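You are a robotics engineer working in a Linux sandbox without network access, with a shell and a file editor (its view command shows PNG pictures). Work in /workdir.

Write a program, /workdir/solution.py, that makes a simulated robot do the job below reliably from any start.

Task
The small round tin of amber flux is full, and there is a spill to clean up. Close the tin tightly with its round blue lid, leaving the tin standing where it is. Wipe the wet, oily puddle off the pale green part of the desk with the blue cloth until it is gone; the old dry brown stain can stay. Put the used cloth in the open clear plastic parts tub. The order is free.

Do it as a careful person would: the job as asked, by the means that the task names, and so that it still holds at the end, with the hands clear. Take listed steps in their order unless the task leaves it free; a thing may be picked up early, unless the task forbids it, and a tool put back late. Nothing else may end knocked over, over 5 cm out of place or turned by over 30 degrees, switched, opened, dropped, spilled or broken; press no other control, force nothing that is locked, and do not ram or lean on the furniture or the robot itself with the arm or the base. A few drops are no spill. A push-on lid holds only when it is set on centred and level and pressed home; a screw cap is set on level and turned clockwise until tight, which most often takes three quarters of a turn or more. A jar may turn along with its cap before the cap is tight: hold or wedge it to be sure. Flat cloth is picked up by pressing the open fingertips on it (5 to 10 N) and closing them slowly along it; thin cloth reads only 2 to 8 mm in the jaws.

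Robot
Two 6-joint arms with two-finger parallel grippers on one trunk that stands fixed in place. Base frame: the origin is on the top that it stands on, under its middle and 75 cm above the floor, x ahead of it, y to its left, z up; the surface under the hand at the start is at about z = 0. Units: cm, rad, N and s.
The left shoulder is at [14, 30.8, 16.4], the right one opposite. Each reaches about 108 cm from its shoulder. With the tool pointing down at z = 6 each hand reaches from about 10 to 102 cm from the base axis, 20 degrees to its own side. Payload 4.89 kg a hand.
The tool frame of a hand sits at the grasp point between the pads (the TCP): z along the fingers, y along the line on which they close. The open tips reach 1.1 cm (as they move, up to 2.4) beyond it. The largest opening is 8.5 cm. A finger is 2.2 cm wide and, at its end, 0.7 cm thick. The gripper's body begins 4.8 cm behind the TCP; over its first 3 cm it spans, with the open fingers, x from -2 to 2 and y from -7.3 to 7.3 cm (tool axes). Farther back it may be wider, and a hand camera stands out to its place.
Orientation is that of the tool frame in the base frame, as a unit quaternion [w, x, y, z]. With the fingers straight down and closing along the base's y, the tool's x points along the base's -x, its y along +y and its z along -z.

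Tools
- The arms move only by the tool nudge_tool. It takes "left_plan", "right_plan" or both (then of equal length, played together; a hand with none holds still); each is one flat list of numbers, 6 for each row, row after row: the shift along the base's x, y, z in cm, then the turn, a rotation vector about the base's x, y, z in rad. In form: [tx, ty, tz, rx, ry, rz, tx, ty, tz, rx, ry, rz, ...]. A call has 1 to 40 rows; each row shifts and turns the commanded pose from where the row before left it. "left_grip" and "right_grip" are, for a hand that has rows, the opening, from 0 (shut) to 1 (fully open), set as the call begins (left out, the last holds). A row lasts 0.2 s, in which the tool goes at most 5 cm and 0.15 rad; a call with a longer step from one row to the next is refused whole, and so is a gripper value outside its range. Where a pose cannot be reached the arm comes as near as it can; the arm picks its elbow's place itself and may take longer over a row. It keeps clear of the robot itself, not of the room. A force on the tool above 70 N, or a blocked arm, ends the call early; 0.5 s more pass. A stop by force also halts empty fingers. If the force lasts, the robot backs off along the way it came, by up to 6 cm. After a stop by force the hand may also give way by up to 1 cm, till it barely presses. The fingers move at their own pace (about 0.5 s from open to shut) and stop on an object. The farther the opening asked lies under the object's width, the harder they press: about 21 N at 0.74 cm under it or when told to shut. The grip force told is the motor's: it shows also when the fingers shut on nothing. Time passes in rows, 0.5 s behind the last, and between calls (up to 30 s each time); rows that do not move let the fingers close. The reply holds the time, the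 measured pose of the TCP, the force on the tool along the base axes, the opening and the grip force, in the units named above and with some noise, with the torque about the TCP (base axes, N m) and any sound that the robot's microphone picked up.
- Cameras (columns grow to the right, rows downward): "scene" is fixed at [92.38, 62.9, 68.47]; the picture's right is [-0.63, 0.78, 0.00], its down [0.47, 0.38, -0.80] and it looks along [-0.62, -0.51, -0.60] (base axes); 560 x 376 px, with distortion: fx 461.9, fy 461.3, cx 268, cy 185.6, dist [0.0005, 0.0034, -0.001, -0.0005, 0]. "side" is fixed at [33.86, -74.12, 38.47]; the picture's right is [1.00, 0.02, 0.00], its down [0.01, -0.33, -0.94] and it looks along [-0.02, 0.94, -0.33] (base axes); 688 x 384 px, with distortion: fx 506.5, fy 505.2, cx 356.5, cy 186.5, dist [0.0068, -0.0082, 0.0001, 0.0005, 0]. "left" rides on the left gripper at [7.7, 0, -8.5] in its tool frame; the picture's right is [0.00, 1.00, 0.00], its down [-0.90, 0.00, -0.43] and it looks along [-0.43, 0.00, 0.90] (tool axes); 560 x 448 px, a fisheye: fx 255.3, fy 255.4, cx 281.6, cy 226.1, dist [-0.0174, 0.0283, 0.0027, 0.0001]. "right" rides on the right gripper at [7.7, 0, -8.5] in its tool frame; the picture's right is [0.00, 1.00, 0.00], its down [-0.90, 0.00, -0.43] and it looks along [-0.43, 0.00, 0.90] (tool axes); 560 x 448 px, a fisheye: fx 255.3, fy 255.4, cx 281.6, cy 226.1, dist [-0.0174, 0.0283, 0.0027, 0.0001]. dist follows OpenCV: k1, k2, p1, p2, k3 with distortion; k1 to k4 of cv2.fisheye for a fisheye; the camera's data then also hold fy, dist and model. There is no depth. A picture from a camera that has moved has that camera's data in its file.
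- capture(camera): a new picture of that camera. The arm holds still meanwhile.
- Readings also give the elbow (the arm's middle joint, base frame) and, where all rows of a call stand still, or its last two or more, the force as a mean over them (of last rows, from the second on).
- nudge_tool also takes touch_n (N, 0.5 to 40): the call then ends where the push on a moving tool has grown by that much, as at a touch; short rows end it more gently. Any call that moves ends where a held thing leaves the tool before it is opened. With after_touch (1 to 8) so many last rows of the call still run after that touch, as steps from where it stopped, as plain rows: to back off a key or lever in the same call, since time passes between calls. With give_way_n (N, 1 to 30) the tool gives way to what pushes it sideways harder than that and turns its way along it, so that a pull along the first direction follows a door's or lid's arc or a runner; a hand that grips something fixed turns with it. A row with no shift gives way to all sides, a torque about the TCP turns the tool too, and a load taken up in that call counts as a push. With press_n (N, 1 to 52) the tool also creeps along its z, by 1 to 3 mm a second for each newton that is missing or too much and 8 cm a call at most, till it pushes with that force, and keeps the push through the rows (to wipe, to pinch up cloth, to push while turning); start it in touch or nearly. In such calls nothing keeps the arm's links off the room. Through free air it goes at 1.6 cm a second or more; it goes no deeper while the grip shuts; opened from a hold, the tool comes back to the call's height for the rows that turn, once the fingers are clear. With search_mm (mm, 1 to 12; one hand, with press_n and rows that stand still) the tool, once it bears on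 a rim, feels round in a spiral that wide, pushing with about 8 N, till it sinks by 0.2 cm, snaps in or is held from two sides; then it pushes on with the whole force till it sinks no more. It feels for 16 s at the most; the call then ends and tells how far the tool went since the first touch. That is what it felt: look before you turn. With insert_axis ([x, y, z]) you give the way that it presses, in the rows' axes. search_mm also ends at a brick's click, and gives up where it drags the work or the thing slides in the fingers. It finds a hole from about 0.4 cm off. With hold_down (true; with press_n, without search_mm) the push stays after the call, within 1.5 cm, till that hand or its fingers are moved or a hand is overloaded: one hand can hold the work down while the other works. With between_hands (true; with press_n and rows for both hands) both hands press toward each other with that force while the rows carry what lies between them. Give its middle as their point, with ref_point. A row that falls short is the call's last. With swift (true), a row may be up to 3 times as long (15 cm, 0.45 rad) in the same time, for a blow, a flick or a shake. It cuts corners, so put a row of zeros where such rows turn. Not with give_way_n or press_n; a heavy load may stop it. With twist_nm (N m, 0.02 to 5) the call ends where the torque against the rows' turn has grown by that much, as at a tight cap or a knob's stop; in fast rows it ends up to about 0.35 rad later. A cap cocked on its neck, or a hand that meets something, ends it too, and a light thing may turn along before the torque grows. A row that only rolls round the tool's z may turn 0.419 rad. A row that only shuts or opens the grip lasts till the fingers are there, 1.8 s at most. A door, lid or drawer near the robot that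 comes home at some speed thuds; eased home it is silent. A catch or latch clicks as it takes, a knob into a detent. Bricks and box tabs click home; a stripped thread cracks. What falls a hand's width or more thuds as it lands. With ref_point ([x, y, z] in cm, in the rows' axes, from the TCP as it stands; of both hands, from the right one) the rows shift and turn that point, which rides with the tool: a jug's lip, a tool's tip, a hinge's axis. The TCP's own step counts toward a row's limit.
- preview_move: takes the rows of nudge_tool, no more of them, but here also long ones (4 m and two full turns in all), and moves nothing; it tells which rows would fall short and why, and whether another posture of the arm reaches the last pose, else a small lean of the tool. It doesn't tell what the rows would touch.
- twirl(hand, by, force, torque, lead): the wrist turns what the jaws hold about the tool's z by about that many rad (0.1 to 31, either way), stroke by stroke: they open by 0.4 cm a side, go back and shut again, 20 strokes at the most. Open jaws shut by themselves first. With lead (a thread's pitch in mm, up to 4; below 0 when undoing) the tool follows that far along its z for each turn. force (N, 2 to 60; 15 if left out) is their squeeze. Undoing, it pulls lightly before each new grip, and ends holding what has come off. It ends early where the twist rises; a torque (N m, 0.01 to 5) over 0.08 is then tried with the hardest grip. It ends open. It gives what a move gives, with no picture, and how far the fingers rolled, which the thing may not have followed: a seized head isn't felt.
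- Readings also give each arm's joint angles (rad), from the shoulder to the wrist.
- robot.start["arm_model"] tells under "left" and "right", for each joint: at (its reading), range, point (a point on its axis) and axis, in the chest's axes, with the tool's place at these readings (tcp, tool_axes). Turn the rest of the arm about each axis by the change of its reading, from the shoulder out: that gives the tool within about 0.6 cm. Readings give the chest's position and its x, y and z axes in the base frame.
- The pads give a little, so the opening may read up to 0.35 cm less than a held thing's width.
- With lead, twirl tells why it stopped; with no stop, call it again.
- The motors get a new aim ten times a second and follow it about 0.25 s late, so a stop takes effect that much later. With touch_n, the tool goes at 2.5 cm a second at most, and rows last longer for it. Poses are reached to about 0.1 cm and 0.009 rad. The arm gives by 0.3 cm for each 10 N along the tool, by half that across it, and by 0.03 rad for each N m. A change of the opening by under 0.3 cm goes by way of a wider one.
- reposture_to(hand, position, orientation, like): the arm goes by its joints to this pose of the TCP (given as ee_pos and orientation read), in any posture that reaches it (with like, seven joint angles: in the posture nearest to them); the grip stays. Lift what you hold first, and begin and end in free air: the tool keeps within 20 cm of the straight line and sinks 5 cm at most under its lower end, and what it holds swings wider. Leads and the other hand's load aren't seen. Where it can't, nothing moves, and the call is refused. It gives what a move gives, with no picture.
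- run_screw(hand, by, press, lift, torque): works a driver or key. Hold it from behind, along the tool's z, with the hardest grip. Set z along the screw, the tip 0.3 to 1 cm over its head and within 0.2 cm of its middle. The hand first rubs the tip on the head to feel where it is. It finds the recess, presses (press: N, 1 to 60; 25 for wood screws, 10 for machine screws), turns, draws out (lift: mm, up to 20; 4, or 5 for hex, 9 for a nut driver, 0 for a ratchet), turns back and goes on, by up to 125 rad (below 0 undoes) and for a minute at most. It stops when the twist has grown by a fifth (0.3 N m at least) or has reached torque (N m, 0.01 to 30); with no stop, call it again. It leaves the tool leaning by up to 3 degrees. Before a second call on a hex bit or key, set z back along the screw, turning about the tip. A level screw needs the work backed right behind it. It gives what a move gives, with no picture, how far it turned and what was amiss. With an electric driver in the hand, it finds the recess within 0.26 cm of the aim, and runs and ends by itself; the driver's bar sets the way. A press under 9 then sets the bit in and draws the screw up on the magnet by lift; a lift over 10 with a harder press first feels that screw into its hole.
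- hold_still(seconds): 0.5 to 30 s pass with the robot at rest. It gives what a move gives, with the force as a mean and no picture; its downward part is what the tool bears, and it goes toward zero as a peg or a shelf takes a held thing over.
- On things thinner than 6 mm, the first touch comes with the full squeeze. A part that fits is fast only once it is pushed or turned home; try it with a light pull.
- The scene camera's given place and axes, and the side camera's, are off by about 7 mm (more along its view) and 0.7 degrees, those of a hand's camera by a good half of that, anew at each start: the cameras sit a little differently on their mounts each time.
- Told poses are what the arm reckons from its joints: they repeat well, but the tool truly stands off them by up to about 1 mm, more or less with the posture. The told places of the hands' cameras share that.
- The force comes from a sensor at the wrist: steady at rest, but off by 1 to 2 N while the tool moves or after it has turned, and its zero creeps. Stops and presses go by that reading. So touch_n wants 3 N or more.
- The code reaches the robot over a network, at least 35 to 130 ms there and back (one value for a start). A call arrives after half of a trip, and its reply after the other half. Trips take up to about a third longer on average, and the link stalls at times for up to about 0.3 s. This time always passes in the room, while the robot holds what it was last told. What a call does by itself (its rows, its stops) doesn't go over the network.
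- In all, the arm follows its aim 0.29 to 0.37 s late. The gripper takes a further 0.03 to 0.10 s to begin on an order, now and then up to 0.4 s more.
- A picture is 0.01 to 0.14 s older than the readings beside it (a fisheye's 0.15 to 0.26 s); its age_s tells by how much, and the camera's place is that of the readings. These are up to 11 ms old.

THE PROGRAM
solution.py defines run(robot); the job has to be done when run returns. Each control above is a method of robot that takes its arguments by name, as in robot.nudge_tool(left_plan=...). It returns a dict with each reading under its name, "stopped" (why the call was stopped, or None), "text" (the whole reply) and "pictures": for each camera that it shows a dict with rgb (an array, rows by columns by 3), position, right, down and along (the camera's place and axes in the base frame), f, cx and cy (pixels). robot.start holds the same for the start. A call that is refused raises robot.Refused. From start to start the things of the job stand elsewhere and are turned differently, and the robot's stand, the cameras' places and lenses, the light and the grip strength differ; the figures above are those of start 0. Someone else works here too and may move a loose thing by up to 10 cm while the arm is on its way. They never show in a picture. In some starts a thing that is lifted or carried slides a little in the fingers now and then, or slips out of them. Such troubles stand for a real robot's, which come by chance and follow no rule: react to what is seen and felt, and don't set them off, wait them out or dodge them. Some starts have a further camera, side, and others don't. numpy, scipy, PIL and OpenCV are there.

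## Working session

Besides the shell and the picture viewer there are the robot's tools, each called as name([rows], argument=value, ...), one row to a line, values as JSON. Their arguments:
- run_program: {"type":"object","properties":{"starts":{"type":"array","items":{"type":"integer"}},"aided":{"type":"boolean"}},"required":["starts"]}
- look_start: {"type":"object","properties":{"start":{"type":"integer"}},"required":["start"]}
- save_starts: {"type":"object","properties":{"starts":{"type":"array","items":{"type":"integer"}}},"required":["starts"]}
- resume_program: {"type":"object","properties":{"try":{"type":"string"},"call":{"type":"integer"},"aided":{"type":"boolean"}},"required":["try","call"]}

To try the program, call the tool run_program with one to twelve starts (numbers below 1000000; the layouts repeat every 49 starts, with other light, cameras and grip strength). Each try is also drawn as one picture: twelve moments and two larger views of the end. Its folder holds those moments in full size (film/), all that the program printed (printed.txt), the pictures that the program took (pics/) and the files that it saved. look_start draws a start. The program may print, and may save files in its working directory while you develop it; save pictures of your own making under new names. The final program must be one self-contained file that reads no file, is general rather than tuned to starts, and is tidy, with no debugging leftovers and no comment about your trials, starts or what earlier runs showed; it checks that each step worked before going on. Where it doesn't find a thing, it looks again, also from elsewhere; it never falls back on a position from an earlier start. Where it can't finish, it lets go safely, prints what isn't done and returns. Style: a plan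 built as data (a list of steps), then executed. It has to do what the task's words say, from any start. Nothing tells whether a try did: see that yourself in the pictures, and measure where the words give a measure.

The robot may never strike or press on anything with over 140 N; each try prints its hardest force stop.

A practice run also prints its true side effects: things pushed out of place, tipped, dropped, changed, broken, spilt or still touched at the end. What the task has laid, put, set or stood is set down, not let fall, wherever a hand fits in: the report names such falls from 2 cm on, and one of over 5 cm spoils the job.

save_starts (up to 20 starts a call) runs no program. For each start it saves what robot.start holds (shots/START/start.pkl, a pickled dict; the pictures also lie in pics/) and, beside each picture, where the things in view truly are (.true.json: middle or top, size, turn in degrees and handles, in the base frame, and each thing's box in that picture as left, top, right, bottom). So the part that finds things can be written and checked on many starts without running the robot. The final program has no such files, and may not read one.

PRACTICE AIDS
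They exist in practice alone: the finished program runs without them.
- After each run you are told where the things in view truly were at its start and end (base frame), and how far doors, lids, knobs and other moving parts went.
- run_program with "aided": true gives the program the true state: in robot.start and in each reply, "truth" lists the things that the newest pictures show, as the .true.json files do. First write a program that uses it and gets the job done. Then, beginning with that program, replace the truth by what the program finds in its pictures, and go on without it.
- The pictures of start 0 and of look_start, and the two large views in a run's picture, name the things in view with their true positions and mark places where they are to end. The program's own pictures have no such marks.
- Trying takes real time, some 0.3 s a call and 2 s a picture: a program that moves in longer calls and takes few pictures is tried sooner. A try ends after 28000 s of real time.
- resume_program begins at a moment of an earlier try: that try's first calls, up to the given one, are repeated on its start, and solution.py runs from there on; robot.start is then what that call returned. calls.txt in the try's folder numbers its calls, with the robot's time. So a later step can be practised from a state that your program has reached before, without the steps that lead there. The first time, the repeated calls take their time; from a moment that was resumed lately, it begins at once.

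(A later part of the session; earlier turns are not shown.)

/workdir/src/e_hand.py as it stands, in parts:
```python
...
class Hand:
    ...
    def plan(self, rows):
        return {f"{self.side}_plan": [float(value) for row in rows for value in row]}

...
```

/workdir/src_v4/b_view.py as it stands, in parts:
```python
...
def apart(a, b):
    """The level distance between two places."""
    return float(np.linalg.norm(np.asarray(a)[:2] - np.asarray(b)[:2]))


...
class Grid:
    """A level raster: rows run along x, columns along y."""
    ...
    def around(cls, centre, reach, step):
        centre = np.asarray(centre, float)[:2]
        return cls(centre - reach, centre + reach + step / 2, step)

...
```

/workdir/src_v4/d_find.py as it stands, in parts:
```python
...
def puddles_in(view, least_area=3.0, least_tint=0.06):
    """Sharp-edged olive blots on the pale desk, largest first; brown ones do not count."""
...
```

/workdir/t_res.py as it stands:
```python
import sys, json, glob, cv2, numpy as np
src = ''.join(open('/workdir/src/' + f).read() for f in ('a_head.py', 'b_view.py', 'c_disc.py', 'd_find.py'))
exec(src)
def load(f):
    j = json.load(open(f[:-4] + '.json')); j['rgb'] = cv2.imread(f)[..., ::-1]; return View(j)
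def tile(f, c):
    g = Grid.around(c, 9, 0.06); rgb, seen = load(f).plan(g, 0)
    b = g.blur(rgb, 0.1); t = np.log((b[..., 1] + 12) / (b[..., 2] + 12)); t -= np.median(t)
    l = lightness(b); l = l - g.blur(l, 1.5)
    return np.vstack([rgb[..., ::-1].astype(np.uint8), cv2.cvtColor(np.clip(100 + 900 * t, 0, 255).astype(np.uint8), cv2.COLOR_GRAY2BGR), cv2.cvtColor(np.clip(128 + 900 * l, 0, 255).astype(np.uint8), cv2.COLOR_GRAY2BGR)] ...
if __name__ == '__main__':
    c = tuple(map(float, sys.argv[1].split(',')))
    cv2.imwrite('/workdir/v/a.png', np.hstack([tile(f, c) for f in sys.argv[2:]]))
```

View /workdir/v/a.png

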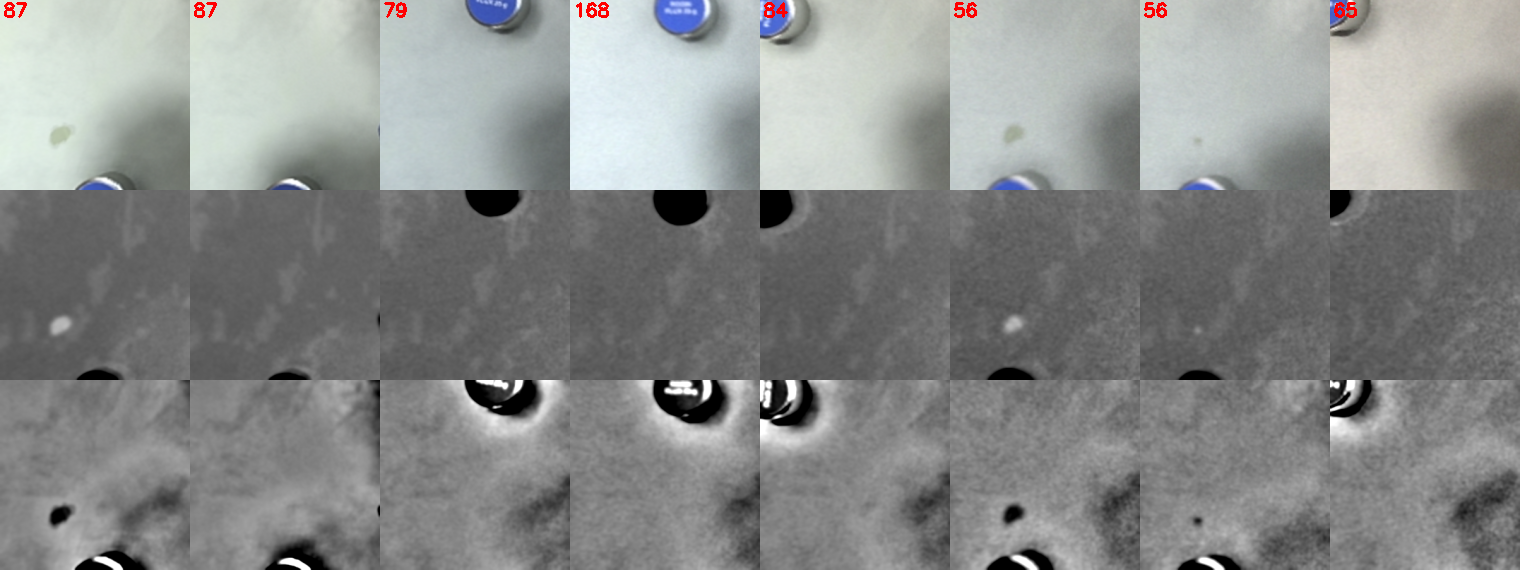

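```bash
cd /workdir && for s in 56 87; do echo "#### $s"; awk '/== find_puddle/{f=1} f' runs/032_start$s/log.txt | grep -v TRUE | cut -c1-170 | head -90; done
```

```text
#### 56
== find_puddle
    puddles_in [(array([45.39, 21.11]), 20.68)]
    puddles_in [(array([43.56, 20.67]), 19.32)]
    puddles_in [(array([43.81, 21.08]), 19.44)]
    puddles_in [(array([43.94, 20.92]), 19.68)]
    puddles_in [(array([44.02, 21.21]), 19.96)]
    puddles_in [(array([43.88, 21.1 ]), 19.72)]
67 104.3 l 10  [43.93, 21.12, 15.98] F [-0.2, 0.3, 0.2] w 6.59 0.1  
68 capture left pic 17
    puddles_in [(array([44.46, 20.81]), 26.44)]
== find_cloth
    cloth_in (array([46., 39.]), 0.02, 347)
    cloth_in (array([48.5 , 36.25]), 0.08, 212)
    cloth_in (array([45.5 , 40.25]), 0.0, 422)
    cloth_in (array([46. , 36.5]), 0.06, 287)
    cloth_in (array([45.75, 40.75]), 0.02, 440)
    cloth_in (array([45.5, 40.5]), 0.05, 437)
    cloth_in (array([43.5, 40.5]), 0.0, 337)
70 107.8 l 11  [50.98, 39.04, 18.01] F [-0.2, -0.1, 0.2] w 6.59 0.1  
71 capture left pic 18
    cloth_in (array([45.75, 40.25]), 0.06, 422)
== pinch_cloth
72 110.4 l 9 {'left_grip': 0.8} [45.73, 40.21, 9.05] F [-0.1, 0.2, 0.3] w 6.81 0.1  
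73 capture left pic 19
    cloth_in (array([44.  , 40.25]), 0.02, 336)
74 114.9 l 20 {'touch_n': 4} [45.76, 40.21, 2.03] F [-0.5, 0.6, 3.0] w 6.85 1.0 stopped in row 19 (left hand): the force on the tool changed by as muc 
75 116.5 l 4 {'press_n': 7} [45.75, 40.25, 1.94] F [-2.0, 0.2, 8.1] w 6.92 2.4  
76 118.4 l 3 {'press_n': 7, 'left_grip': 0.6} [45.78, 40.21, 2.39] F [-0.1, -1.1, 8.1] w 5.14 2.3  
77 120.2 l 3 {'press_n': 7, 'left_grip': 0.4} [45.81, 40.25, 2.65] F [1.8, 0.2, 6.0] w 3.29 1.2  
78 121.9 l 3 {'press_n': 7, 'left_grip': 0.2} [45.8, 40.22, 2.74] F [-1.7, -0.2, 8.2] w 1.59 1.5  
79 123.4 l 3 {'press_n': 7, 'left_grip': 0.0} [45.79, 40.22, 2.76] F [0.1, 2.0, 6.3] w 0.67 17.9  
80 127.2 l 15  [45.68, 40.21, 18.71] F [-0.4, 0.8, -0.6] w 0.67 17.9  
== wipe
81 130.3 l 12  [36.77, 37.02, 13.0] F [0.0, -0.5, 1.2] w 0.67 16.9  
82 137.7 l 39 {'touch_n': 4} [41.76, 26.5, 3.61] F [0.1, -0.7, 2.9] w 0.67 17.5 stopped in row 34 (left hand): the force on the tool changed by as muc 
83 141.2 l 14 {'press_n': 6} [46.02, 17.56, 3.45] F [-1.1, 2.8, 5.7] w 0.67 17.7  
84 144.8 l 14  [42.31, 25.27, 18.76] F [0.3, 0.1, -0.5] w 0.67 17.5  
85 148.3 l 14  [38.57, 37.85, 13.05] F [0.0, 0.3, -0.3] w 0.67 17.8  
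86 156.0 l 39 {'touch_n': 4} [43.76, 26.84, 3.16] F [0.8, -0.6, 2.4] w 0.67 17.6 stopped in row 36 (left hand): the force on the tool changed by as muc 
87 159.6 l 14 {'press_n': 6} [47.77, 18.4, 3.01] F [-0.6, 2.9, 5.6] w 0.67 17.6  
88 163.1 l 14  [44.09, 26.06, 18.83] F [0.2, 0.0, -0.5] w 0.67 17.6  
89 166.7 l 14  [34.85, 36.25, 12.97] F [-0.1, -0.3, -0.5] w 0.67 17.5  
90 174.4 l 39 {'touch_n': 4} [40.42, 25.31, 3.14] F [0.7, -0.7, 2.1] w 0.67 17.7 stopped in row 35 (left hand): the force on the tool changed by as muc 
91 178.0 l 14 {'press_n': 6} [44.15, 16.71, 3.01] F [-1.4, 2.6, 6.3] w 0.67 18.0  
92 181.5 l 14  [40.49, 24.48, 18.82] F [-0.1, -0.3, -0.6] w 0.67 17.7  
93 185.0 l 14  [37.66, 37.42, 12.99] F [0.0, 0.6, 0.0] w 0.67 17.7  
94 192.7 l 39 {'touch_n': 4} [42.91, 26.42, 3.15] F [0.9, -1.1, 2.2] w 0.67 18.0 stopped in row 35 (left hand): the force on the tool changed by as muc 
95 196.3 l 14 {'press_n': 6} [46.81, 18.02, 2.99] F [-1.4, 2.1, 6.6] w 0.67 17.8  
96 199.8 l 14  [43.22, 25.62, 18.82] F [0.3, -0.4, -0.2] w 0.67 17.6  
97 203.3 l 14  [35.87, 36.52, 13.03] F [0.1, -0.7, 0.0] w 0.67 18.2  
98 211.0 l 39 {'touch_n': 4} [41.15, 25.61, 3.13] F [0.5, -0.7, 2.7] w 0.67 17.8 stopped in row 35 (left hand): the force on the tool changed by as muc 
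99 214.6 l 14 {'press_n': 6} [45.1, 17.14, 3.03] F [-1.1, 2.5, 5.5] w 0.67 17.8  
100 218.1 l 14  [41.37, 24.89, 18.81] F [-0.1, 0.3, -0.5] w 0.67 17.3  
== check_desk
101 221.4 l 13  [48.5, 40.78, 18.95] F [-0.5, 0.2, -1.5] w 0.67 17.7  
102 capture left pic 20
    puddles_in [(array([47.89, 17.74]), 1.48)]
!! Setback some of the puddle is left
== steady_cloth
103 223.8 l 7  [48.5, 40.79, 19.03] F [-0.3, 0.5, -1.8] w 0.67 17.3  
== find_puddle
== find_cloth
== pinch_cloth
== wipe
104 227.6 l 15  [38.63, 29.28, 13.03] F [-0.4, 0.2, 0.5] w 0.67 17.9  
105 235.3 l 39 {'touch_n': 4} [46.39, 19.59, 3.17] F [0.4, -0.3, 2.6] w 0.67 17.6 stopped in row 36 (left hand): the force on the tool changed by as muc 
106 238.8 l 14 {'press_n': 6} [48.03, 17.58, 3.03] F [-0.4, 2.1, 5.6] w 0.67 18.0  
107 242.2 l 13  [46.74, 19.04, 18.77] F [0.2, -0.1, -0.5] w 0.67 17.6  
108 245.7 l 14  [39.22, 29.73, 12.98] F [0.5, 0.0, -0.3] w 0.67 17.8  
109 253.3 l 39 {'touch_n': 4} [46.85, 20.14, 3.15] F [0.3, -1.2, 1.9] w 0.67 17.7 stopped in row 35 (left hand): the force on the tool changed by as muc 
110 256.9 l 14 {'press_n': 6} [48.67, 18.0, 3.02] F [-2.3, 2.1, 6.2] w 0.67 18.1  
111 260.2 l 13  [47.34, 19.52, 18.72] F [-0.5, 0.5, -0.8] w 0.67 17.5  
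112 263.8 l 14  [38.08, 28.83, 13.05] F [-0.6, 0.6, -0.2] w 0.67 17.6  
113 271.5 l 39 {'touch_n': 4} [45.93, 19.04, 3.12] F [0.6, -0.7, 2.4] w 0.67 17.0 stopped in row 36 (left hand): the force on the tool changed by as muc 
114 275.0 l 14 {'press_n': 6} [47.55, 17.18, 3.04] F [-1.1, 1.8, 5.3] w 0.67 17.7  
115 278.4 l 13  [46.2, 18.7, 18.75] F [0.2, 0.1, -1.2] w 0.67 17.5  
116 281.9 l 14  [38.96, 29.53, 13.03] F [0.1, -0.2, -0.1] w 0.67 17.1  
117 289.5 l 39 {'touch_n': 4} [46.63, 19.91, 3.17] F [1.0, -0.2, 1.9] w 0.67 17.9 stopped in row 35 (left hand): the force on the tool changed by as muc 
118 293.1 l 14 {'press_n': 6} [48.37, 17.83, 3.01] F [-1.3, 2.3, 6.4] w 0.67 17.4  
119 296.4 l 13  [47.08, 19.28, 18.73] F [0.6, 0.2, -0.6] w 0.67 17.7  
120 299.9 l 14  [38.41, 29.07, 12.98] F [0.2, 0.0, -0.2] w 0.67 17.6  
121 307.6 l 39 {'touch_n': 4} [46.14, 19.24, 3.13] F [0.6, -0.1, 2.5] w 0.67 16.8 stopped in row 36 (left hand): the force on the tool changed by as muc 
122 311.2 l 14 {'press_n': 6} [47.82, 17.44, 3.02] F [-1.7, 2.3, 5.5] w 0.67 17.5  
123 314.5 l 13  [46.44, 18.9, 18.71] F [-0.2, -0.1, -0.2] w 0.67 17.6  
== check_desk
124 318.1 l 14  [51.91, 37.67, 19.07] F [0.2, 0.4, -1.9] w 0.67 17.7  
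125 capture left pic 21
    puddles_in []
== find_cloth
== pinch_cloth
#### 87
== find_puddle
    puddles_in [(array([48.05, 31.01]), 20.16)]
    puddles_in [(array([48.77, 30.35]), 18.76), (array([25.48, 16.94]), 7.4)]
    puddles_in [(array([48.85, 30.52]), 20.68)]
    puddles_in [(array([48.04, 30.7 ]), 21.0)]
    puddles_in [(array([48.91, 30.84]), 20.16)]
    puddles_in [(array([48.88, 30.82]), 20.12)]
67 102.0 l 10  [48.9, 30.84, 16.05] F [-0.6, 0.3, 0.3] w 6.6 0.0  
68 capture left pic 17
    puddles_in [(array([49.48, 30.72]), 26.8)]
== find_cloth
    cloth_in (array([48.75, 49.25]), 0.05, 374)
    cloth_in (array([50.25, 48.75]), 0.02, 396)
    cloth_in (array([50.5, 50. ]), 0.02, 425)
    cloth_in (array([50., 50.]), 0.03, 439)
    cloth_in (array([50.5 , 49.75]), 0.02, 416)
    cloth_in (array([50.5, 50. ]), 0.06, 421)
    cloth_in (array([48.75, 50.  ]), 0.0, 331)
70 105.5 l 12  [55.04, 50.02, 18.0] F [-0.2, 0.5, 0.0] w 6.6 0.1  
71 capture left pic 18
    cloth_in (array([50.75, 50.  ]), 0.05, 418)
== pinch_cloth
72 108.1 l 9 {'left_grip': 0.8} [50.69, 49.93, 8.98] F [-0.4, 0.7, 0.2] w 6.8 0.0  
73 capture left pic 19
    cloth_in (array([49., 50.]), 0.03, 332)
74 112.6 l 20 {'touch_n': 4} [50.78, 49.99, 2.1] F [0.2, -0.3, 2.4] w 6.83 0.4 stopped in row 19 (left hand): the force on the tool changed by as muc 
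75 114.0 l 4 {'press_n': 7} [50.78, 49.98, 2.03] F [-1.5, -0.7, 7.3] w 6.83 1.8  
76 115.7 l 3 {'press_n': 7, 'left_grip': 0.6} [50.84, 50.0, 2.45] F [2.5, -0.2, 8.5] w 4.96 2.5  
77 117.5 l 3 {'press_n': 7, 'left_grip': 0.4} [50.8, 49.98, 2.71] F [1.8, 1.3, 6.2] w 3.04 0.7  
78 119.2 l 3 {'press_n': 7, 'left_grip': 0.2} [50.77, 49.98, 2.81] F [1.3, 0.9, 6.2] w 1.63 1.8  
79 125.2 l 3 {'press_n': 7, 'left_grip': 0.0} [50.81, 50.0, 2.81] F [-0.6, -0.5, 8.2] w 0.83 7.8  
80 128.9 l 15  [50.72, 49.95, 18.73] F [0.5, -0.5, -0.5] w 0.8 7.3  
== wipe
81 132.2 l 13  [40.27, 46.25, 13.0] F [0.0, 0.2, -0.6] w 0.8 6.7  
82 139.7 l 39 {'touch_n': 4} [46.31, 35.67, 3.25] F [1.1, -1.2, 2.9] w 0.8 6.9 stopped in row 35 (left hand): the force on the tool changed by as muc 
83 143.2 l 14 {'press_n': 6} [51.39, 27.73, 3.1] F [-1.7, 2.2, 6.4] w 0.83 8.1  
84 146.7 l 14  [46.88, 34.96, 18.82] F [0.3, -0.4, -0.6] w 0.8 6.2  
85 150.1 l 14  [42.02, 47.37, 13.04] F [0.4, -0.6, -0.2] w 0.8 6.7  
86 157.6 l 39 {'touch_n': 4} [48.02, 36.92, 3.28] F [0.4, -0.4, 2.0] w 0.8 6.6 stopped in row 35 (left hand): the force on the tool changed by as muc 
87 161.1 l 14 {'press_n': 6} [53.04, 28.75, 3.07] F [-0.9, 2.5, 6.0] w 0.8 8.0  
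88 164.6 l 14  [48.63, 36.06, 18.84] F [0.1, 0.3, -0.4] w 0.8 6.9  
89 168.0 l 14  [38.57, 45.19, 12.96] F [-0.2, 0.3, -0.2] w 0.8 6.9  
90 175.6 l 39 {'touch_n': 4} [44.65, 35.08, 3.18] F [0.2, -1.1, 1.8] w 0.8 7.0 stopped in row 35 (left hand): the force on the tool changed by as muc 
91 179.1 l 14 {'press_n': 6} [49.5, 26.61, 3.03] F [-1.2, 2.4, 6.6] w 0.8 7.0  
92 182.5 l 14  [45.13, 34.02, 18.87] F [-0.2, -0.1, -0.1] w 0.8 6.7  
93 186.0 l 14  [41.22, 46.78, 12.99] F [0.3, -0.5, 0.1] w 0.8 7.0  
94 193.6 l 39 {'touch_n': 4} [47.26, 36.24, 3.15] F [1.0, -0.6, 1.9] w 0.8 6.2 stopped in row 35 (left hand): the force on the tool changed by as muc 
95 197.0 l 14 {'press_n': 6} [52.18, 28.21, 3.06] F [-1.7, 2.1, 5.0] w 0.8 7.1  
96 200.5 l 14  [47.74, 35.5, 18.72] F [0.1, -0.6, -1.0] w 0.8 7.1  
97 204.0 l 14  [39.39, 45.73, 13.01] F [-0.3, 0.1, -0.4] w 0.8 6.3  
98 211.6 l 39 {'touch_n': 4} [45.63, 35.18, 3.15] F [0.9, -0.6, 2.0] w 0.8 6.8 stopped in row 35 (left hand): the force on the tool changed by as muc 
99 215.1 l 14 {'press_n': 6} [50.36, 27.14, 3.04] F [-0.8, 2.1, 5.6] w 0.8 7.2  
100 218.5 l 14  [46.05, 34.49, 18.82] F [0.8, 0.0, -0.6] w 0.8 6.8  
== check_desk
101 222.0 l 14  [53.54, 50.77, 19.03] F [0.3, -0.5, 0.5] w 0.8 7.2  
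102 capture left pic 20
    puddles_in [(array([52.88, 27.54]), 1.96)]
!! Setback some of the puddle is left
== steady_cloth
103 224.2 l 7  [53.55, 50.76, 19.01] F [0.3, -0.5, 0.3] w 0.8 6.6  
== find_puddle
== find_cloth
== pinch_cloth
== wipe
104 227.9 l 15  [42.81, 38.53, 13.04] F [0.1, 0.2, -1.1] w 0.8 6.3  
105 235.5 l 39 {'touch_n': 4} [51.14, 29.56, 3.2] F [0.7, -0.8, 2.0] w 0.8 6.4 stopped in row 35 (left hand): the force on the tool changed by as muc 
106 239.0 l 14 {'press_n': 6} [54.18, 26.18, 3.04] F [-1.5, 1.6, 6.8] w 0.8 7.6  
107 242.2 l 13  [51.59, 28.96, 18.82] F [0.0, -0.1, -0.3] w 0.8 7.2  
108 245.7 l 14  [43.44, 39.08, 13.04] F [0.0, -0.5, 0.0] w 0.8 7.0  
109 253.3 l 39 {'touch_n': 4} [51.53, 30.05, 3.13] F [1.0, -0.6, 3.0] w 0.8 6.0 stopped in row 35 (left hand): the force on the tool changed by as muc 
110 256.8 l 14 {'press_n': 6} [54.71, 26.74, 3.03] F [-1.8, 2.9, 6.2] w 0.8 7.2  
111 260.1 l 13  [52.19, 29.43, 18.77] F [-0.3, 0.8, -0.7] w 0.8 6.1  
112 263.6 l 14  [42.27, 38.07, 13.03] F [0.2, 0.1, 0.0] w 0.8 6.5  
113 271.2 l 39 {'touch_n': 4} [50.63, 29.12, 3.21] F [0.8, -0.2, 1.9] w 0.8 6.6 stopped in row 35 (left hand): the force on the tool changed by as muc 
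114 274.7 l 14 {'press_n': 6} [53.47, 25.72, 3.03] F [-1.2, 2.4, 5.8] w 0.8 7.1  
115 277.9 l 13  [51.04, 28.34, 18.76] F [0.7, 0.0, -0.7] w 0.8 6.7  
116 281.4 l 14  [43.18, 38.9, 13.02] F [0.3, 0.5, -0.5] w 0.8 6.3  
117 289.0 l 39 {'touch_n': 4} [51.19, 29.84, 3.19] F [1.1, -0.3, 2.3] w 0.8 6.4 stopped in row 35 (left hand): the force on the tool changed by as muc 
118 292.5 l 14 {'press_n': 6} [54.33, 26.51, 3.02] F [-1.6, 1.5, 6.1] w 0.8 7.2  
119 295.7 l 13  [51.94, 29.05, 18.77] F [-0.2, -0.2, -0.2] w 0.8 6.2  
120 299.2 l 14  [42.5, 38.32, 13.02] F [0.0, 0.0, -0.2] w 0.8 6.3  
121 306.8 l 39 {'touch_n': 4} [50.89, 29.36, 3.29] F [0.7, 0.1, 1.8] w 0.8 6.6 stopped in row 35 (left hand): the force on the tool changed by as muc 
122 310.3 l 14 {'press_n': 6} [53.82, 26.01, 3.08] F [-1.7, 1.9, 5.1] w 0.8 7.6  
123 313.6 l 13  [51.25, 28.56, 18.72] F [0.1, -0.1, -0.2] w 0.8 6.5  
== check_desk
124 317.1 l 14  [56.88, 47.5, 19.06] F [0.2, -0.6, 0.9] w 0.8 6.7  
125 capture left pic 21
    puddles_in []
== find_cloth
== pinch_cloth
```

```bash
cd /workdir && cat t_verify.py; ls runs/032_start56/pics | head -60; grep -n "def wipe" -A28 src_v4/f_steps.py
```

```text
import sys, json, glob, cv2, numpy as np
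from t_res import *
def plan(f, c, reach, z, n=150):
    g = Grid.around(c, reach, 2 * reach / n); rgb, seen = load(f).plan(g, z)
    return cv2.resize(rgb[..., ::-1].astype(np.uint8), (n, n)), g, rgb
def column(d, tin, cloth0):
    fs = sorted(f for f in glob.glob(d + '/pics/*.png') if not f.split('/')[-1].startswith('000'))
    tcp = {}
    for f in fs:
        j = json.load(open(f[:-4] + '.json')); p = np.array(j['position']); tcp[f] = p
    puddle = np.array(cloth0) - (1.8, 19.7)
    ft = [f for f in fs if 19 < tcp[f][2] < 20 and apart(tcp[f], tin) < 9][-1]
    fb = [f for f in fs if 24 < tcp[f][2] < 25][-1]
    fa = [f for f in fs if 27 < tcp[f][2] < 28][-1]
    a, g, rgb = plan(fa, puddle, 8, 0)
    b = g.blur(rgb, 0.12); t = np.log((b[..., 1] + 12) / (b[..., 2] + 12)); t -= np.median(t)
    t = cv2.resize(cv2.cvtColor(np.clip(100 + 700 * t, 0, 255).astype(np.uint8), cv2.COLOR_GRAY2BGR), (150, 150))
    tub = np.array(cloth0) - (3.8, 59.0)
    im = np.vstack([plan(ft, tin, 4, 1.9)[0], plan(fb, puddle, 8, 0)[0], a, t, plan(fs[-1], tub, 14, 6)[0]])
    cv2.putText(im, d.split('start')[-1], (3, 16), 0, 0.6, (0, 255, 255), 2)
    return im
batch = sys.argv[1]
cols = [column(f'runs/{batch}_start{k}', tuple(map(float, t.split(','))), tuple(map(float, c.split(',')))) for k, t, c in (a.split(':') for a in sys.argv[2:])]
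cv2.imwrite('v/a.png', np.hstack(cols))
000_left.json
000_left.png
000_right.json
000_right.png
000_scene.json
000_scene.png
000_side.json
000_side.png
005_left.json
005_left.png
008_left.json
008_left.png
013_left.json
013_left.png
017_left.json
017_left.png
020_left.json
020_left.png
026_left.json
026_left.png
028_left.json
028_left.png
033_left.json
033_left.png
036_left.json
036_left.png
040_left.json
040_left.png
045_left.json
045_left.png
048_left.json
048_left.png
050_left.json
050_left.png
055_left.json
055_left.png
058_left.json
058_left.png
080_left.json
080_left.png
083_left.json
083_left.png
087_left.json
087_left.png
089_left.json
089_left.png
128_left.json
128_left.png
157_left.json
157_left.png
161_left.json
161_left.png
164_left.json
164_left.png
170_left.json
170_left.png
340:def wipe(bench):
341-    hand, puddle = bench.hand, bench.puddle
342-    yaw = 0.0
343-    if bench.tin is not None and apart(bench.tin.place, puddle.centre) < 16:
344-        yaw = bearing(bench.tin.place[:2] - puddle.centre) % math.pi - math.pi / 2
345-    hand.go(puddle.centre, 6, yaw, over=CARRY)
346-    if not hand.feel(puddle.centre, 1.5, 0.4):
347-        raise Setback("the cloth did not meet the desk")
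348-    reach = np.linalg.norm(puddle.points - puddle.centre, axis=1).max()
349-    turns = np.linspace(0, 1, 79)
350-    spiral = (reach * np.sin(math.pi * turns))[:, None] * unit(turns * 12 * math.pi)
351-    reply = hand.nudge([np.r_[step, 0, 0, 0, 0] for step in np.diff(spiral, axis=0)], press_n=6)
352-    if reply["stopped"]:
353-        raise Setback(f"the wiping was stopped: {reply['stopped']}")
354-    hand.rise(CARRY)
355-
356-
357-def check_desk(bench):
358-    hand, puddle = bench.hand, bench.puddle
359-    for offset in ((4, ASIDE), (4, -ASIDE), (16, 0)):
360-        hand.go(puddle.centre + offset, CARRY, 0.0, over=CARRY)
361-        view = hand.look()
362-        left = [p for p in puddles_in(view, 0.4) if apart(p.centre, puddle.centre) < 8]
363-        if left:
364-            bench.puddle = left[0]
365-            raise Setback("some of the puddle is left")
366-        rgb, seen = view.colours(at(puddle.points[None], 0))
367-        if seen.all() and (blueness(rgb) < 0.22).all():
368-            return True
```

```bash
cd /workdir && python3 t_res.py 44,21 runs/032_start56/pics/083_left.png runs/032_start56/pics/128_left.png runs/032_start56/pics/157_left.png runs/032_start56/pics/000_scene.png; grep "TRUE flux tin " runs/032_start56/log.txt | grep -v lid | tail -4;  grep "TRUE flux tin " runs/032_start87/log.txt | grep -v lid | tail -4; ls
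```

```text
      TRUE flux tin [53.6, 19.1, 0.8] 0 -89.0
      TRUE flux tin [53.5, 19.2, 0.9] 0 -89.0
      TRUE flux tin [53.7, 18.9, 0.9] 0 -85.0
      TRUE flux tin [54.1, 18.6, 0.9] 0 -83.0
      TRUE flux tin [58.7, 32.4, 0.9] 0 -152.0
      TRUE flux tin [58.7, 32.3, 0.9] 0 -152.0
      TRUE flux tin [59.1, 32.1, 0.9] 0 -146.0
      TRUE flux tin [59.1, 32.1, 0.9] 0 -145.0
__pycache__
base_dev.py
brief.sh
build.sh
cam_dev.py
drops.sh
lib_dev.py
mkexp.sh
pics
runs
shots
solution.py
src
src_old
src_v1
src_v2
src_v3
src_v4
start0
t_cal.py
t_cal2.py
t_cal3.py
t_cal4.py
t_clut.py
t_find.py
t_gen.py
t_gen2.py
t_gen3.py
t_glare.py
t_left.py
t_pud.py
t_pud2.py
t_res.py
t_scene.py
t_verify.py
v
```

View /workdir/v/a.png

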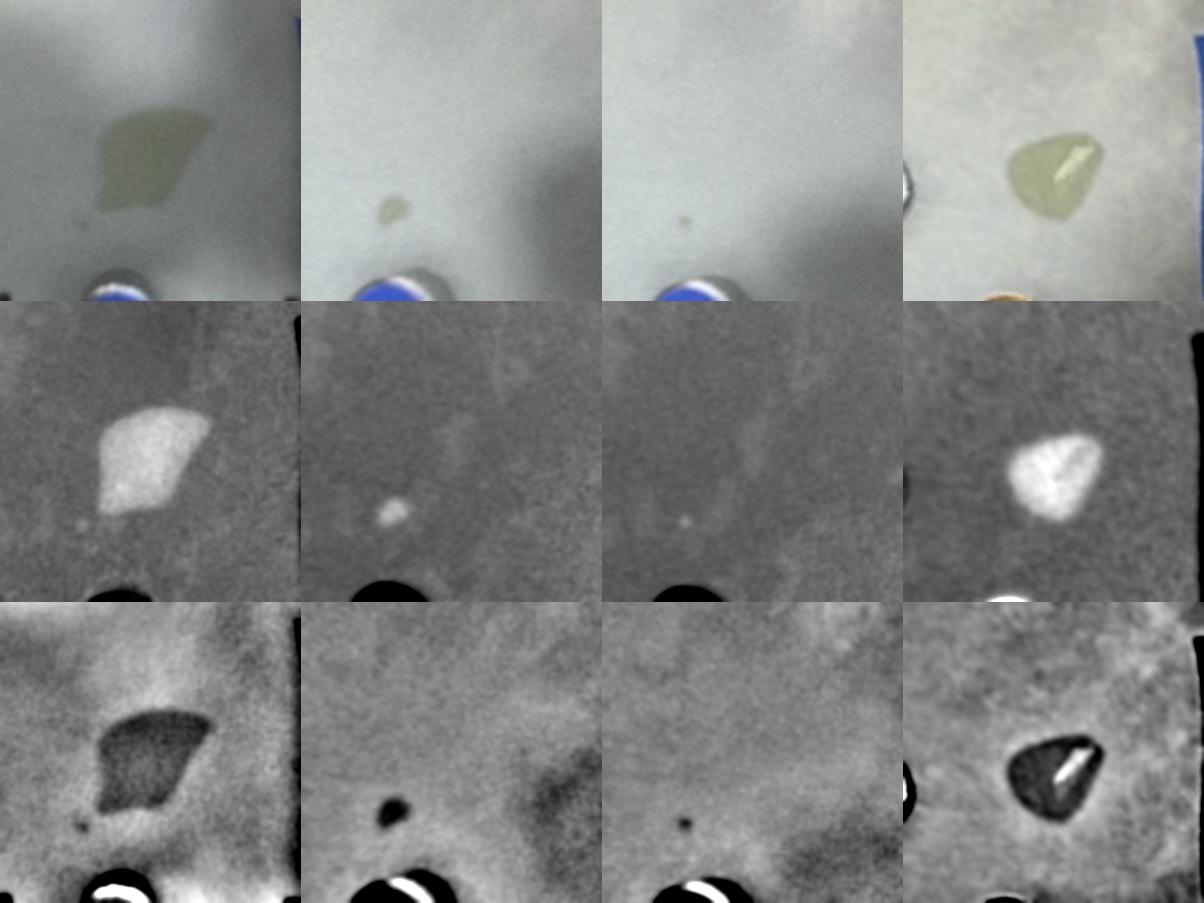

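```bash
cd /workdir && cat > t_time.py <<'E'
import sys
from t_res import *
d, c = sys.argv[1], tuple(map(float, sys.argv[2].split(',')))
ims = []
for f in sorted(glob.glob(d + '/pics/*.png')):
    g = Grid.around(c, 7, 0.08); rgb, seen = load(f).plan(g, 0)
    if seen.mean() < 0.6: continue
    im = (rgb[..., ::-1] * (0.6 + 0.4 * seen[..., None])).astype(np.uint8).copy()
    cv2.putText(im, f.split('/')[-1][:-4], (3, 14), 0, 0.45, (0, 0, 255), 1); ims.append(im)
while len(ims) % 8: ims.append(np.zeros_like(ims[0]))
cv2.imwrite('v/a.png', np.vstack([np.hstack(ims[i:i + 8]) for i in range(0, len(ims), 8)]))
E
python3 t_time.py runs/032_start56 44,21
```

```text
(no output)
```

View /workdir/v/a.png

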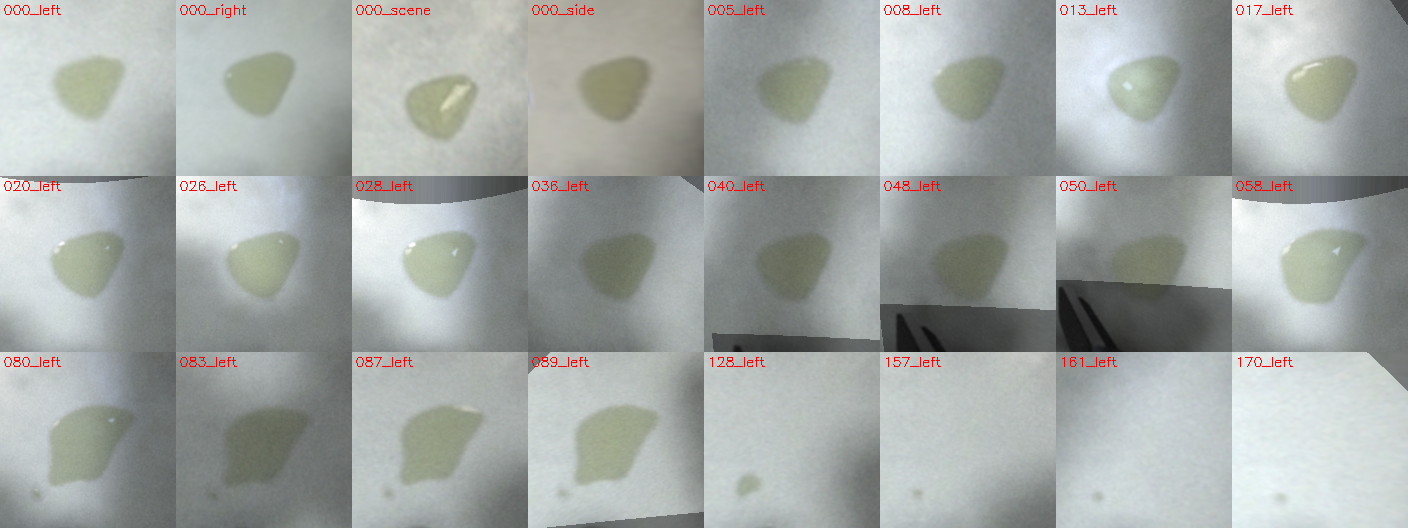

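```bash
cd /workdir && sed -n '/== grip_lid/,/== find_puddle/p' runs/032_start56/log.txt | cut -c1-200; cat runs/032_start56/calls.txt | sed -n 45,84p | cut -c1-150; for d in runs/029_* runs/032_*; do echo $d $(sed -n '/== find_puddle/,/== find_cloth/p' $d/log.txt | grep puddles_in | head -12 | sed 's/.*), \([0-9.]*\)).*/\1/' | tr '\n' ' '); done
```

```text
== grip_lid
42 51.2 l 7 {'left_grip': 0.78} [45.05, 10.08, 4.02] F [0.3, 0.4, -0.3] w 6.62 0.1  
43 capture left pic 13
44 54.1 l 12 {'touch_n': 4} [45.03, 10.05, 1.74] F [0.2, 0.0, 1.7] w 6.62 0.6 stopped in row 11 (left hand): the force on the tool changed by as muc 
45 56.3 l 7  [45.05, 10.06, 2.16] F [0.0, -0.4, 0.1] w 6.62 0.1  
46 58.0 l 4 {'left_grip': 0.48} [45.05, 10.06, 2.16] F [0.3, 0.1, 0.0] w 5.11 24.5  
      TRUE flux tin lid [45.0, 10.0, 0.4] 1
47 capture left pic 14
    label_in_hand [-0.057, -0.024, 1.467]
== carry_lid
48 61.7 l 14  [54.25, 19.31, 7.49] F [0.1, -0.4, 0.0] w 5.11 24.9  
      TRUE flux tin lid [54.2, 19.2, 5.7] 1
49 capture left pic 15
    label_in_hand [-0.07, -0.007, 1.467]
== lower_lid
    GOAL [54.15 19.3   3.14] tin [54.22 19.29  1.67] Way(yaw=np.float64(0.0), run_up=-3.0, draw=-1)
50 64.2 l 8  [51.18, 19.28, 7.48] F [0.7, 0.5, -0.2] w 5.11 24.8  
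      TRUE flux tin lid [51.2, 19.2, 5.7] 0
51 66.9 l 10 {'touch_n': 4} [51.15, 19.29, 4.37] F [-0.6, -0.4, 0.0] w 5.11 24.5  
      TRUE flux tin lid [51.1, 19.2, 2.6] 1
52 70.7 l 15 {'touch_n': 4} [54.93, 19.31, 4.37] F [-0.3, 0.4, 0.5] w 5.11 24.4  
      TRUE flux tin lid [54.9, 19.2, 2.6] 1
53 73.2 l 13 {'touch_n': 4} [54.98, 19.3, 3.86] F [0.7, 0.3, 0.5] w 5.11 24.7 stopped in row 10 (left hand): the force on the tool changed by as muc 
      TRUE flux tin lid [54.9, 19.2, 2.1] 1
== hook_lid
54 76.8 l 14 {'ref_point': [2.55, 0.0, -2.1482284680315713], 'touch_n': 6} [54.09, 19.3, 3.94] F [0.5, -0.4, -0.3] w 5.11 24.6  
      TRUE flux tin [53.6, 19.2, 0.9] 0 -88.0
      TRUE flux tin lid [53.7, 19.2, 2.2] 10
55 79.3 l 9 {'ref_point': [2.149798817065204, 0.0, -2.5486762440542186], 'touch_n': 8} [53.53, 19.23, 3.73] F [0.7, 0.9, 3.7] w 5.11 24.5  
      TRUE flux tin [53.5, 19.2, 0.9] 0 -89.0
      TRUE flux tin lid [53.5, 19.2, 1.9] 3
56 81.2 l 6 {'press_n': 5} [53.5, 19.24, 3.72] F [0.9, -0.1, 4.4] w 5.11 24.8  
      TRUE flux tin [53.4, 19.2, 0.9] 0 -89.0
57 83.4 l 4 {'left_grip': 0.78} [53.49, 19.23, 3.73] F [-0.4, 0.3, 0.1] w 6.59 0.1  
      TRUE flux tin lid [53.5, 19.1, 1.9] 4
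58 85.9 l 9  [53.48, 19.28, 5.46] F [-0.4, 0.0, -0.5] w 6.59 0.1  
== press_lid
59 87.7 l 4 {'left_grip': 0.3} [53.48, 19.28, 5.46] F [-0.4, 0.3, -0.2] w 2.63 0.1  
60 89.9 l 12 {'touch_n': 4} [53.56, 19.23, 4.71] F [0.7, -0.2, 1.6] w 2.63 0.4 stopped in row 8 (left hand): the force on the tool changed by as much 
      TRUE flux tin lid [53.5, 19.1, 1.9] 5
61 93.1 l 12 {'press_n': 28} [53.66, 19.23, 4.21] F [-4.9, 1.0, 29.1] w 2.74 3.6  ['heard: snap']
      TRUE flux tin [53.6, 19.1, 0.8] 0 -89.0
      TRUE flux tin lid [53.6, 19.1, 1.5] 0
62 94.9 l 11  [53.45, 19.24, 4.59] F [0.2, -0.3, 0.0] w 2.55 0.0 stopped in row 7 (left hand): the held thing left the tool; the comman 
      TRUE flux tin [53.5, 19.2, 0.9] 0 -89.0
      TRUE flux tin lid [53.5, 19.2, 1.6] 0
63 97.6 l 10  [53.66, 19.21, 7.5] F [0.5, -0.1, 0.1] w 2.55 0.0  
== check_tin
64 100.2 l 7 {'left_grip': 0.78} [53.58, 19.25, 10.96] F [-0.2, 0.2, -0.2] w 6.59 0.0  
65 capture left pic 16
    label_near [53.58 19.32  1.91]
== find_puddle
45 56.3 s nudge_tool
46 58.0 s nudge_tool
47 58.1 s capture
48 61.7 s nudge_tool
49 61.8 s capture
50 64.2 s nudge_tool
51 66.9 s nudge_tool
52 70.7 s nudge_tool
53 73.2 s nudge_tool
54 76.8 s nudge_tool
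55 79.3 s nudge_tool
56 81.2 s nudge_tool
57 83.4 s nudge_tool
58 85.9 s nudge_tool
59 87.7 s nudge_tool
60 89.9 s nudge_tool
61 93.1 s nudge_tool
62 94.9 s nudge_tool
63 97.6 s nudge_tool
64 100.2 s nudge_tool
65 100.2 s capture
66 101.6 s preview_move
67 104.3 s nudge_tool
68 104.4 s capture
69 104.8 s preview_move
70 107.8 s nudge_tool
71 107.8 s capture
72 110.4 s nudge_tool
73 110.5 s capture
74 114.9 s nudge_tool
75 116.5 s nudge_tool
76 118.4 s nudge_tool
77 120.2 s nudge_tool
78 121.9 s nudge_tool
79 123.4 s nudge_tool
80 127.2 s nudge_tool
81 130.3 s nudge_tool
82 137.7 s nudge_tool
83 141.2 s nudge_tool
84 144.8 s nudge_tool
runs/029_start30
runs/029_start31
runs/029_start32
runs/029_start33
runs/029_start34
runs/029_start35
runs/029_start36
runs/029_start37
runs/029_start38
runs/029_start39
runs/032_start168 19.36 19.0 18.12 18.72 19.16 18.8 26.0
runs/032_start56 20.68 19.32 19.44 19.68 19.96 19.72 26.44
runs/032_start65 19.04 19.52 20.72 20.88 20.52 19.92 24.2
runs/032_start79 19.84 19.08 19.64 18.92 19.64 19.24 25.92
runs/032_start84 19.52 26.52 26.36 27.08 27.08 27.24 27.24 27.12 27.2
runs/032_start87 20.16 7.4 20.68 21.0 20.16 20.12 26.8sed: can't read runs/029_start30/log.txt: No such file or directory
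sed: can't read runs/029_start31/log.txt: No such file or directory
sed: can't read runs/029_start32/log.txt: No such file or directory
sed: can't read runs/029_start33/log.txt: No such file or directory
sed: can't read runs/029_start34/log.txt: No such file or directory
sed: can't read runs/029_start35/log.txt: No such file or directory
sed: can't read runs/029_start36/log.txt: No such file or directory
sed: can't read runs/029_start37/log.txt: No such file or directory
sed: can't read runs/029_start38/log.txt: No such file or directory
sed: can't read runs/029_start39/log.txt: No such file or directory
```

```bash
cd /workdir && cat > t_sens.py <<'E'
import sys
from t_res import *
rows = []
for d in sorted(glob.glob('runs/0[23]*')):
    if int(d[5:8]) < 24: continue
    fs = sorted(f for f in glob.glob(d + '/pics/*_left.png') if not f.split('/')[-1].startswith('000'))
    for f in fs:
        j = json.load(open(f[:-4] + '.json')); p = np.array(j['position'])
        if not 27 < p[2] < 28: continue
        c = p[:2] + (7.7, 0) - (4, 20)
        v = load(f)
        out = []
        for area, tint in ((0.4, 0.06), (0.15, 0.06), (0.15, 0.045), (0.15, 0.035), (0.15, 0.028)):
            out.append([(tuple((q.centre - c).round(1).tolist()), len(q.points)) for q in puddles_in(v, area, tint) if apart(q.centre, c) < 8])
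        print(f[5:], out)
E
python3 t_sens.py 2>&1 | cut -c1-260
```

```text
026_start57/pics/255_left.png [[], [], [], [], []]
026_start61/pics/253_left.png [[], [], [], [], []]
027_start55/pics/107_left.png [[], [], [], [], []]
027_start59/pics/107_left.png [[], [], [], [], []]
027_start63/pics/109_left.png [[], [], [], [], []]
027_start66/pics/109_left.png [[], [], [], [], []]
027_start70/pics/108_left.png [[], [], [], [], []]
027_start72/pics/107_left.png [[], [], [], [], []]
027_start74/pics/110_left.png [[], [], [], [], []]
027_start76/pics/207_left.png [[], [], [], [], []]
029_start30/pics/109_left.png [[], [], [], [], []]
029_start31/pics/106_left.png [[], [], [], [], []]
029_start32/pics/114_left.png [[], [], [], [], []]
029_start33/pics/109_left.png [[], [], [], [], []]
029_start34/pics/177_left.png [[], [], [], [], []]
029_start35/pics/107_left.png [[], [], [], [], []]
029_start36/pics/223_left.png [[], [], [], [], []]
029_start37/pics/107_left.png [[], [], [], [], []]
029_start38/pics/108_left.png [[], [], [], [], []]
029_start39/pics/110_left.png [[], [], [], [], []]
030_start30/pics/109_left.png [[], [], [], [], []]
030_start36/pics/107_left.png [[], [], [], [], []]
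030_start38/pics/108_left.png [[], [], [], [], []]
031_start38/pics/110_left.png [[((-0.9, -0.9), 109), ((3.3, -2.9), 95)], [((-0.9, -0.9), 109), ((3.3, -2.9), 95)], [((-0.9, -0.9), 141), ((3.3, -3.0), 113)], [((-0.9, -1.0), 152), ((3.3, -2.9), 135), ((3.1, -0.2), 11), ((-1.2, 2.1), 10)], [((-0.9, -0.7), 187),
031_start38/pics/120_left.png [[], [], [((3.4, -2.7), 28)], [((3.5, -2.7), 37)], [((3.5, -2.7), 49)]]
031_start38/pics/130_left.png [[], [], [], [], []]
031_start38/pics/140_left.png [[], [], [], [], []]
032_start168/pics/129_left.png [[], [], [], [], []]
032_start56/pics/128_left.png [[((3.1, -3.3), 39)], [((3.1, -3.3), 39)], [((3.2, -3.2), 50)], [((3.2, -3.3), 64)], [((3.1, -3.3), 69)]]
032_start56/pics/157_left.png [[], [], [], [], [((0.3, -0.6), 5)]]
032_start65/pics/127_left.png [[], [], [], [], []]
032_start79/pics/128_left.png [[], [], [], [], []]
032_start84/pics/307_left.png [[], [], [], [], []]
032_start87/pics/129_left.png [[((3.2, -3.6), 49)], [((3.2, -3.6), 49)], [((3.2, -3.5), 65)], [((3.2, -3.5), 70)], [((3.2, -3.5), 82)]]
032_start87/pics/158_left.png [[], [], [], [], []]
```

```bash
cd /workdir && sed -i 's/((0.4, 0.06), (0.15, 0.06), (0.15, 0.045), (0.15, 0.035), (0.15, 0.028))/((0.15, 0.028), (0.15, 0.025), (0.15, 0.022), (0.15, 0.018))/; s/< 24: continue/< 14: continue/; s/runs\/0\[23\]\*/runs\/0[123]*/' t_sens.py && python3 t_sens.py 2>&1 | grep -v '\[\[\], \[\], \[\], \[\]\]' | cut -c1-230; python3 t_sens.py | wc -l
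```

```text
016_start21/pics/208_left.png [[], [], [], [((-7.3, 2.5), 71)]]
031_start38/pics/110_left.png [[((-0.9, -0.7), 187), ((3.3, -2.9), 145), ((3.1, -0.1), 14)], [((-1.0, -0.6), 202), ((3.3, -2.9), 148), ((3.1, -0.1), 15)], [((-1.0, -0.6), 213), ((3.3, -2.6), 185)], [((-1.0, -0.5), 224), ((3.3, -2.
031_start38/pics/120_left.png [[((3.5, -2.7), 49)], [((3.5, -2.7), 52)], [((3.5, -2.7), 58)], [((3.6, -2.7), 72), ((4.1, -4.4), 5)]]
032_start56/pics/128_left.png [[((3.1, -3.3), 69)], [((3.1, -3.2), 78)], [((3.2, -3.2), 84)], [((3.2, -3.2), 89)]]
032_start56/pics/157_left.png [[((0.3, -0.6), 5)], [((0.4, -0.6), 8)], [((0.3, -0.7), 10)], []]
032_start87/pics/129_left.png [[((3.2, -3.5), 82)], [((3.2, -3.5), 88)], [((3.2, -3.5), 97)], [((3.3, -3.3), 113)]]
45
```

```bash
cd /workdir && ls shots | tr '\n' ' '; echo; python3 - <<'E'
import json, glob, numpy as np
out = []
for d in glob.glob('shots/*'):
    k = int(d.split('/')[-1])
    fs = glob.glob(d + '/**/*scene.true.json', recursive=True)
    if not fs: continue
    T = json.load(open(fs[0])); T = T if isinstance(T, list) else T.get('things') or T.get('truth') or list(T.values())[0]
    g = {t['name']: t for t in T}
    try:
        c = np.array(g['microfibre cloth']['centre'][:2]) - (1.8, 19.7); t = np.array(g['flux tin']['centre'][:2]) - c
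    except KeyError: continue
    out.append((round(float(np.linalg.norm(t)), 1), k, t.round(1).tolist()))
for o in sorted(out)[:22]: print(o)
E
```

```text
0 1 10 11 12 13 14 15 16 17 18 19 2 20 21 22 23 24 25 26 27 28 29 3 4 5 6 7 8 9 
(9.0, 21, [-8.7, 2.4])
(10.4, 7, [10.3, -1.3])
(10.9, 16, [-8.3, -7.1])
(11.6, 27, [7.6, -8.8])
(12.0, 19, [11.9, -1.6])
(12.1, 18, [-9.2, -7.9])
(12.5, 24, [-6.2, -10.9])
(12.8, 23, [10.4, -7.5])
(14.5, 3, [12.2, -7.8])
(16.1, 10, [-12.8, -9.7])
(16.2, 11, [-14.2, -7.8])
(16.3, 1, [-10.4, -12.5])
(16.3, 28, [-11.9, -11.2])
(16.5, 13, [-10.8, -12.5])
(16.6, 5, [-13.0, -10.4])
(16.6, 9, [-11.3, -12.2])
(16.7, 6, [-14.4, -8.5])
(17.1, 17, [13.6, -10.3])
(18.1, 15, [-14.9, -10.2])
(18.2, 14, [-11.1, -14.4])
(18.6, 20, [-13.7, -12.6])
(19.3, 2, [-12.0, -15.1])
```

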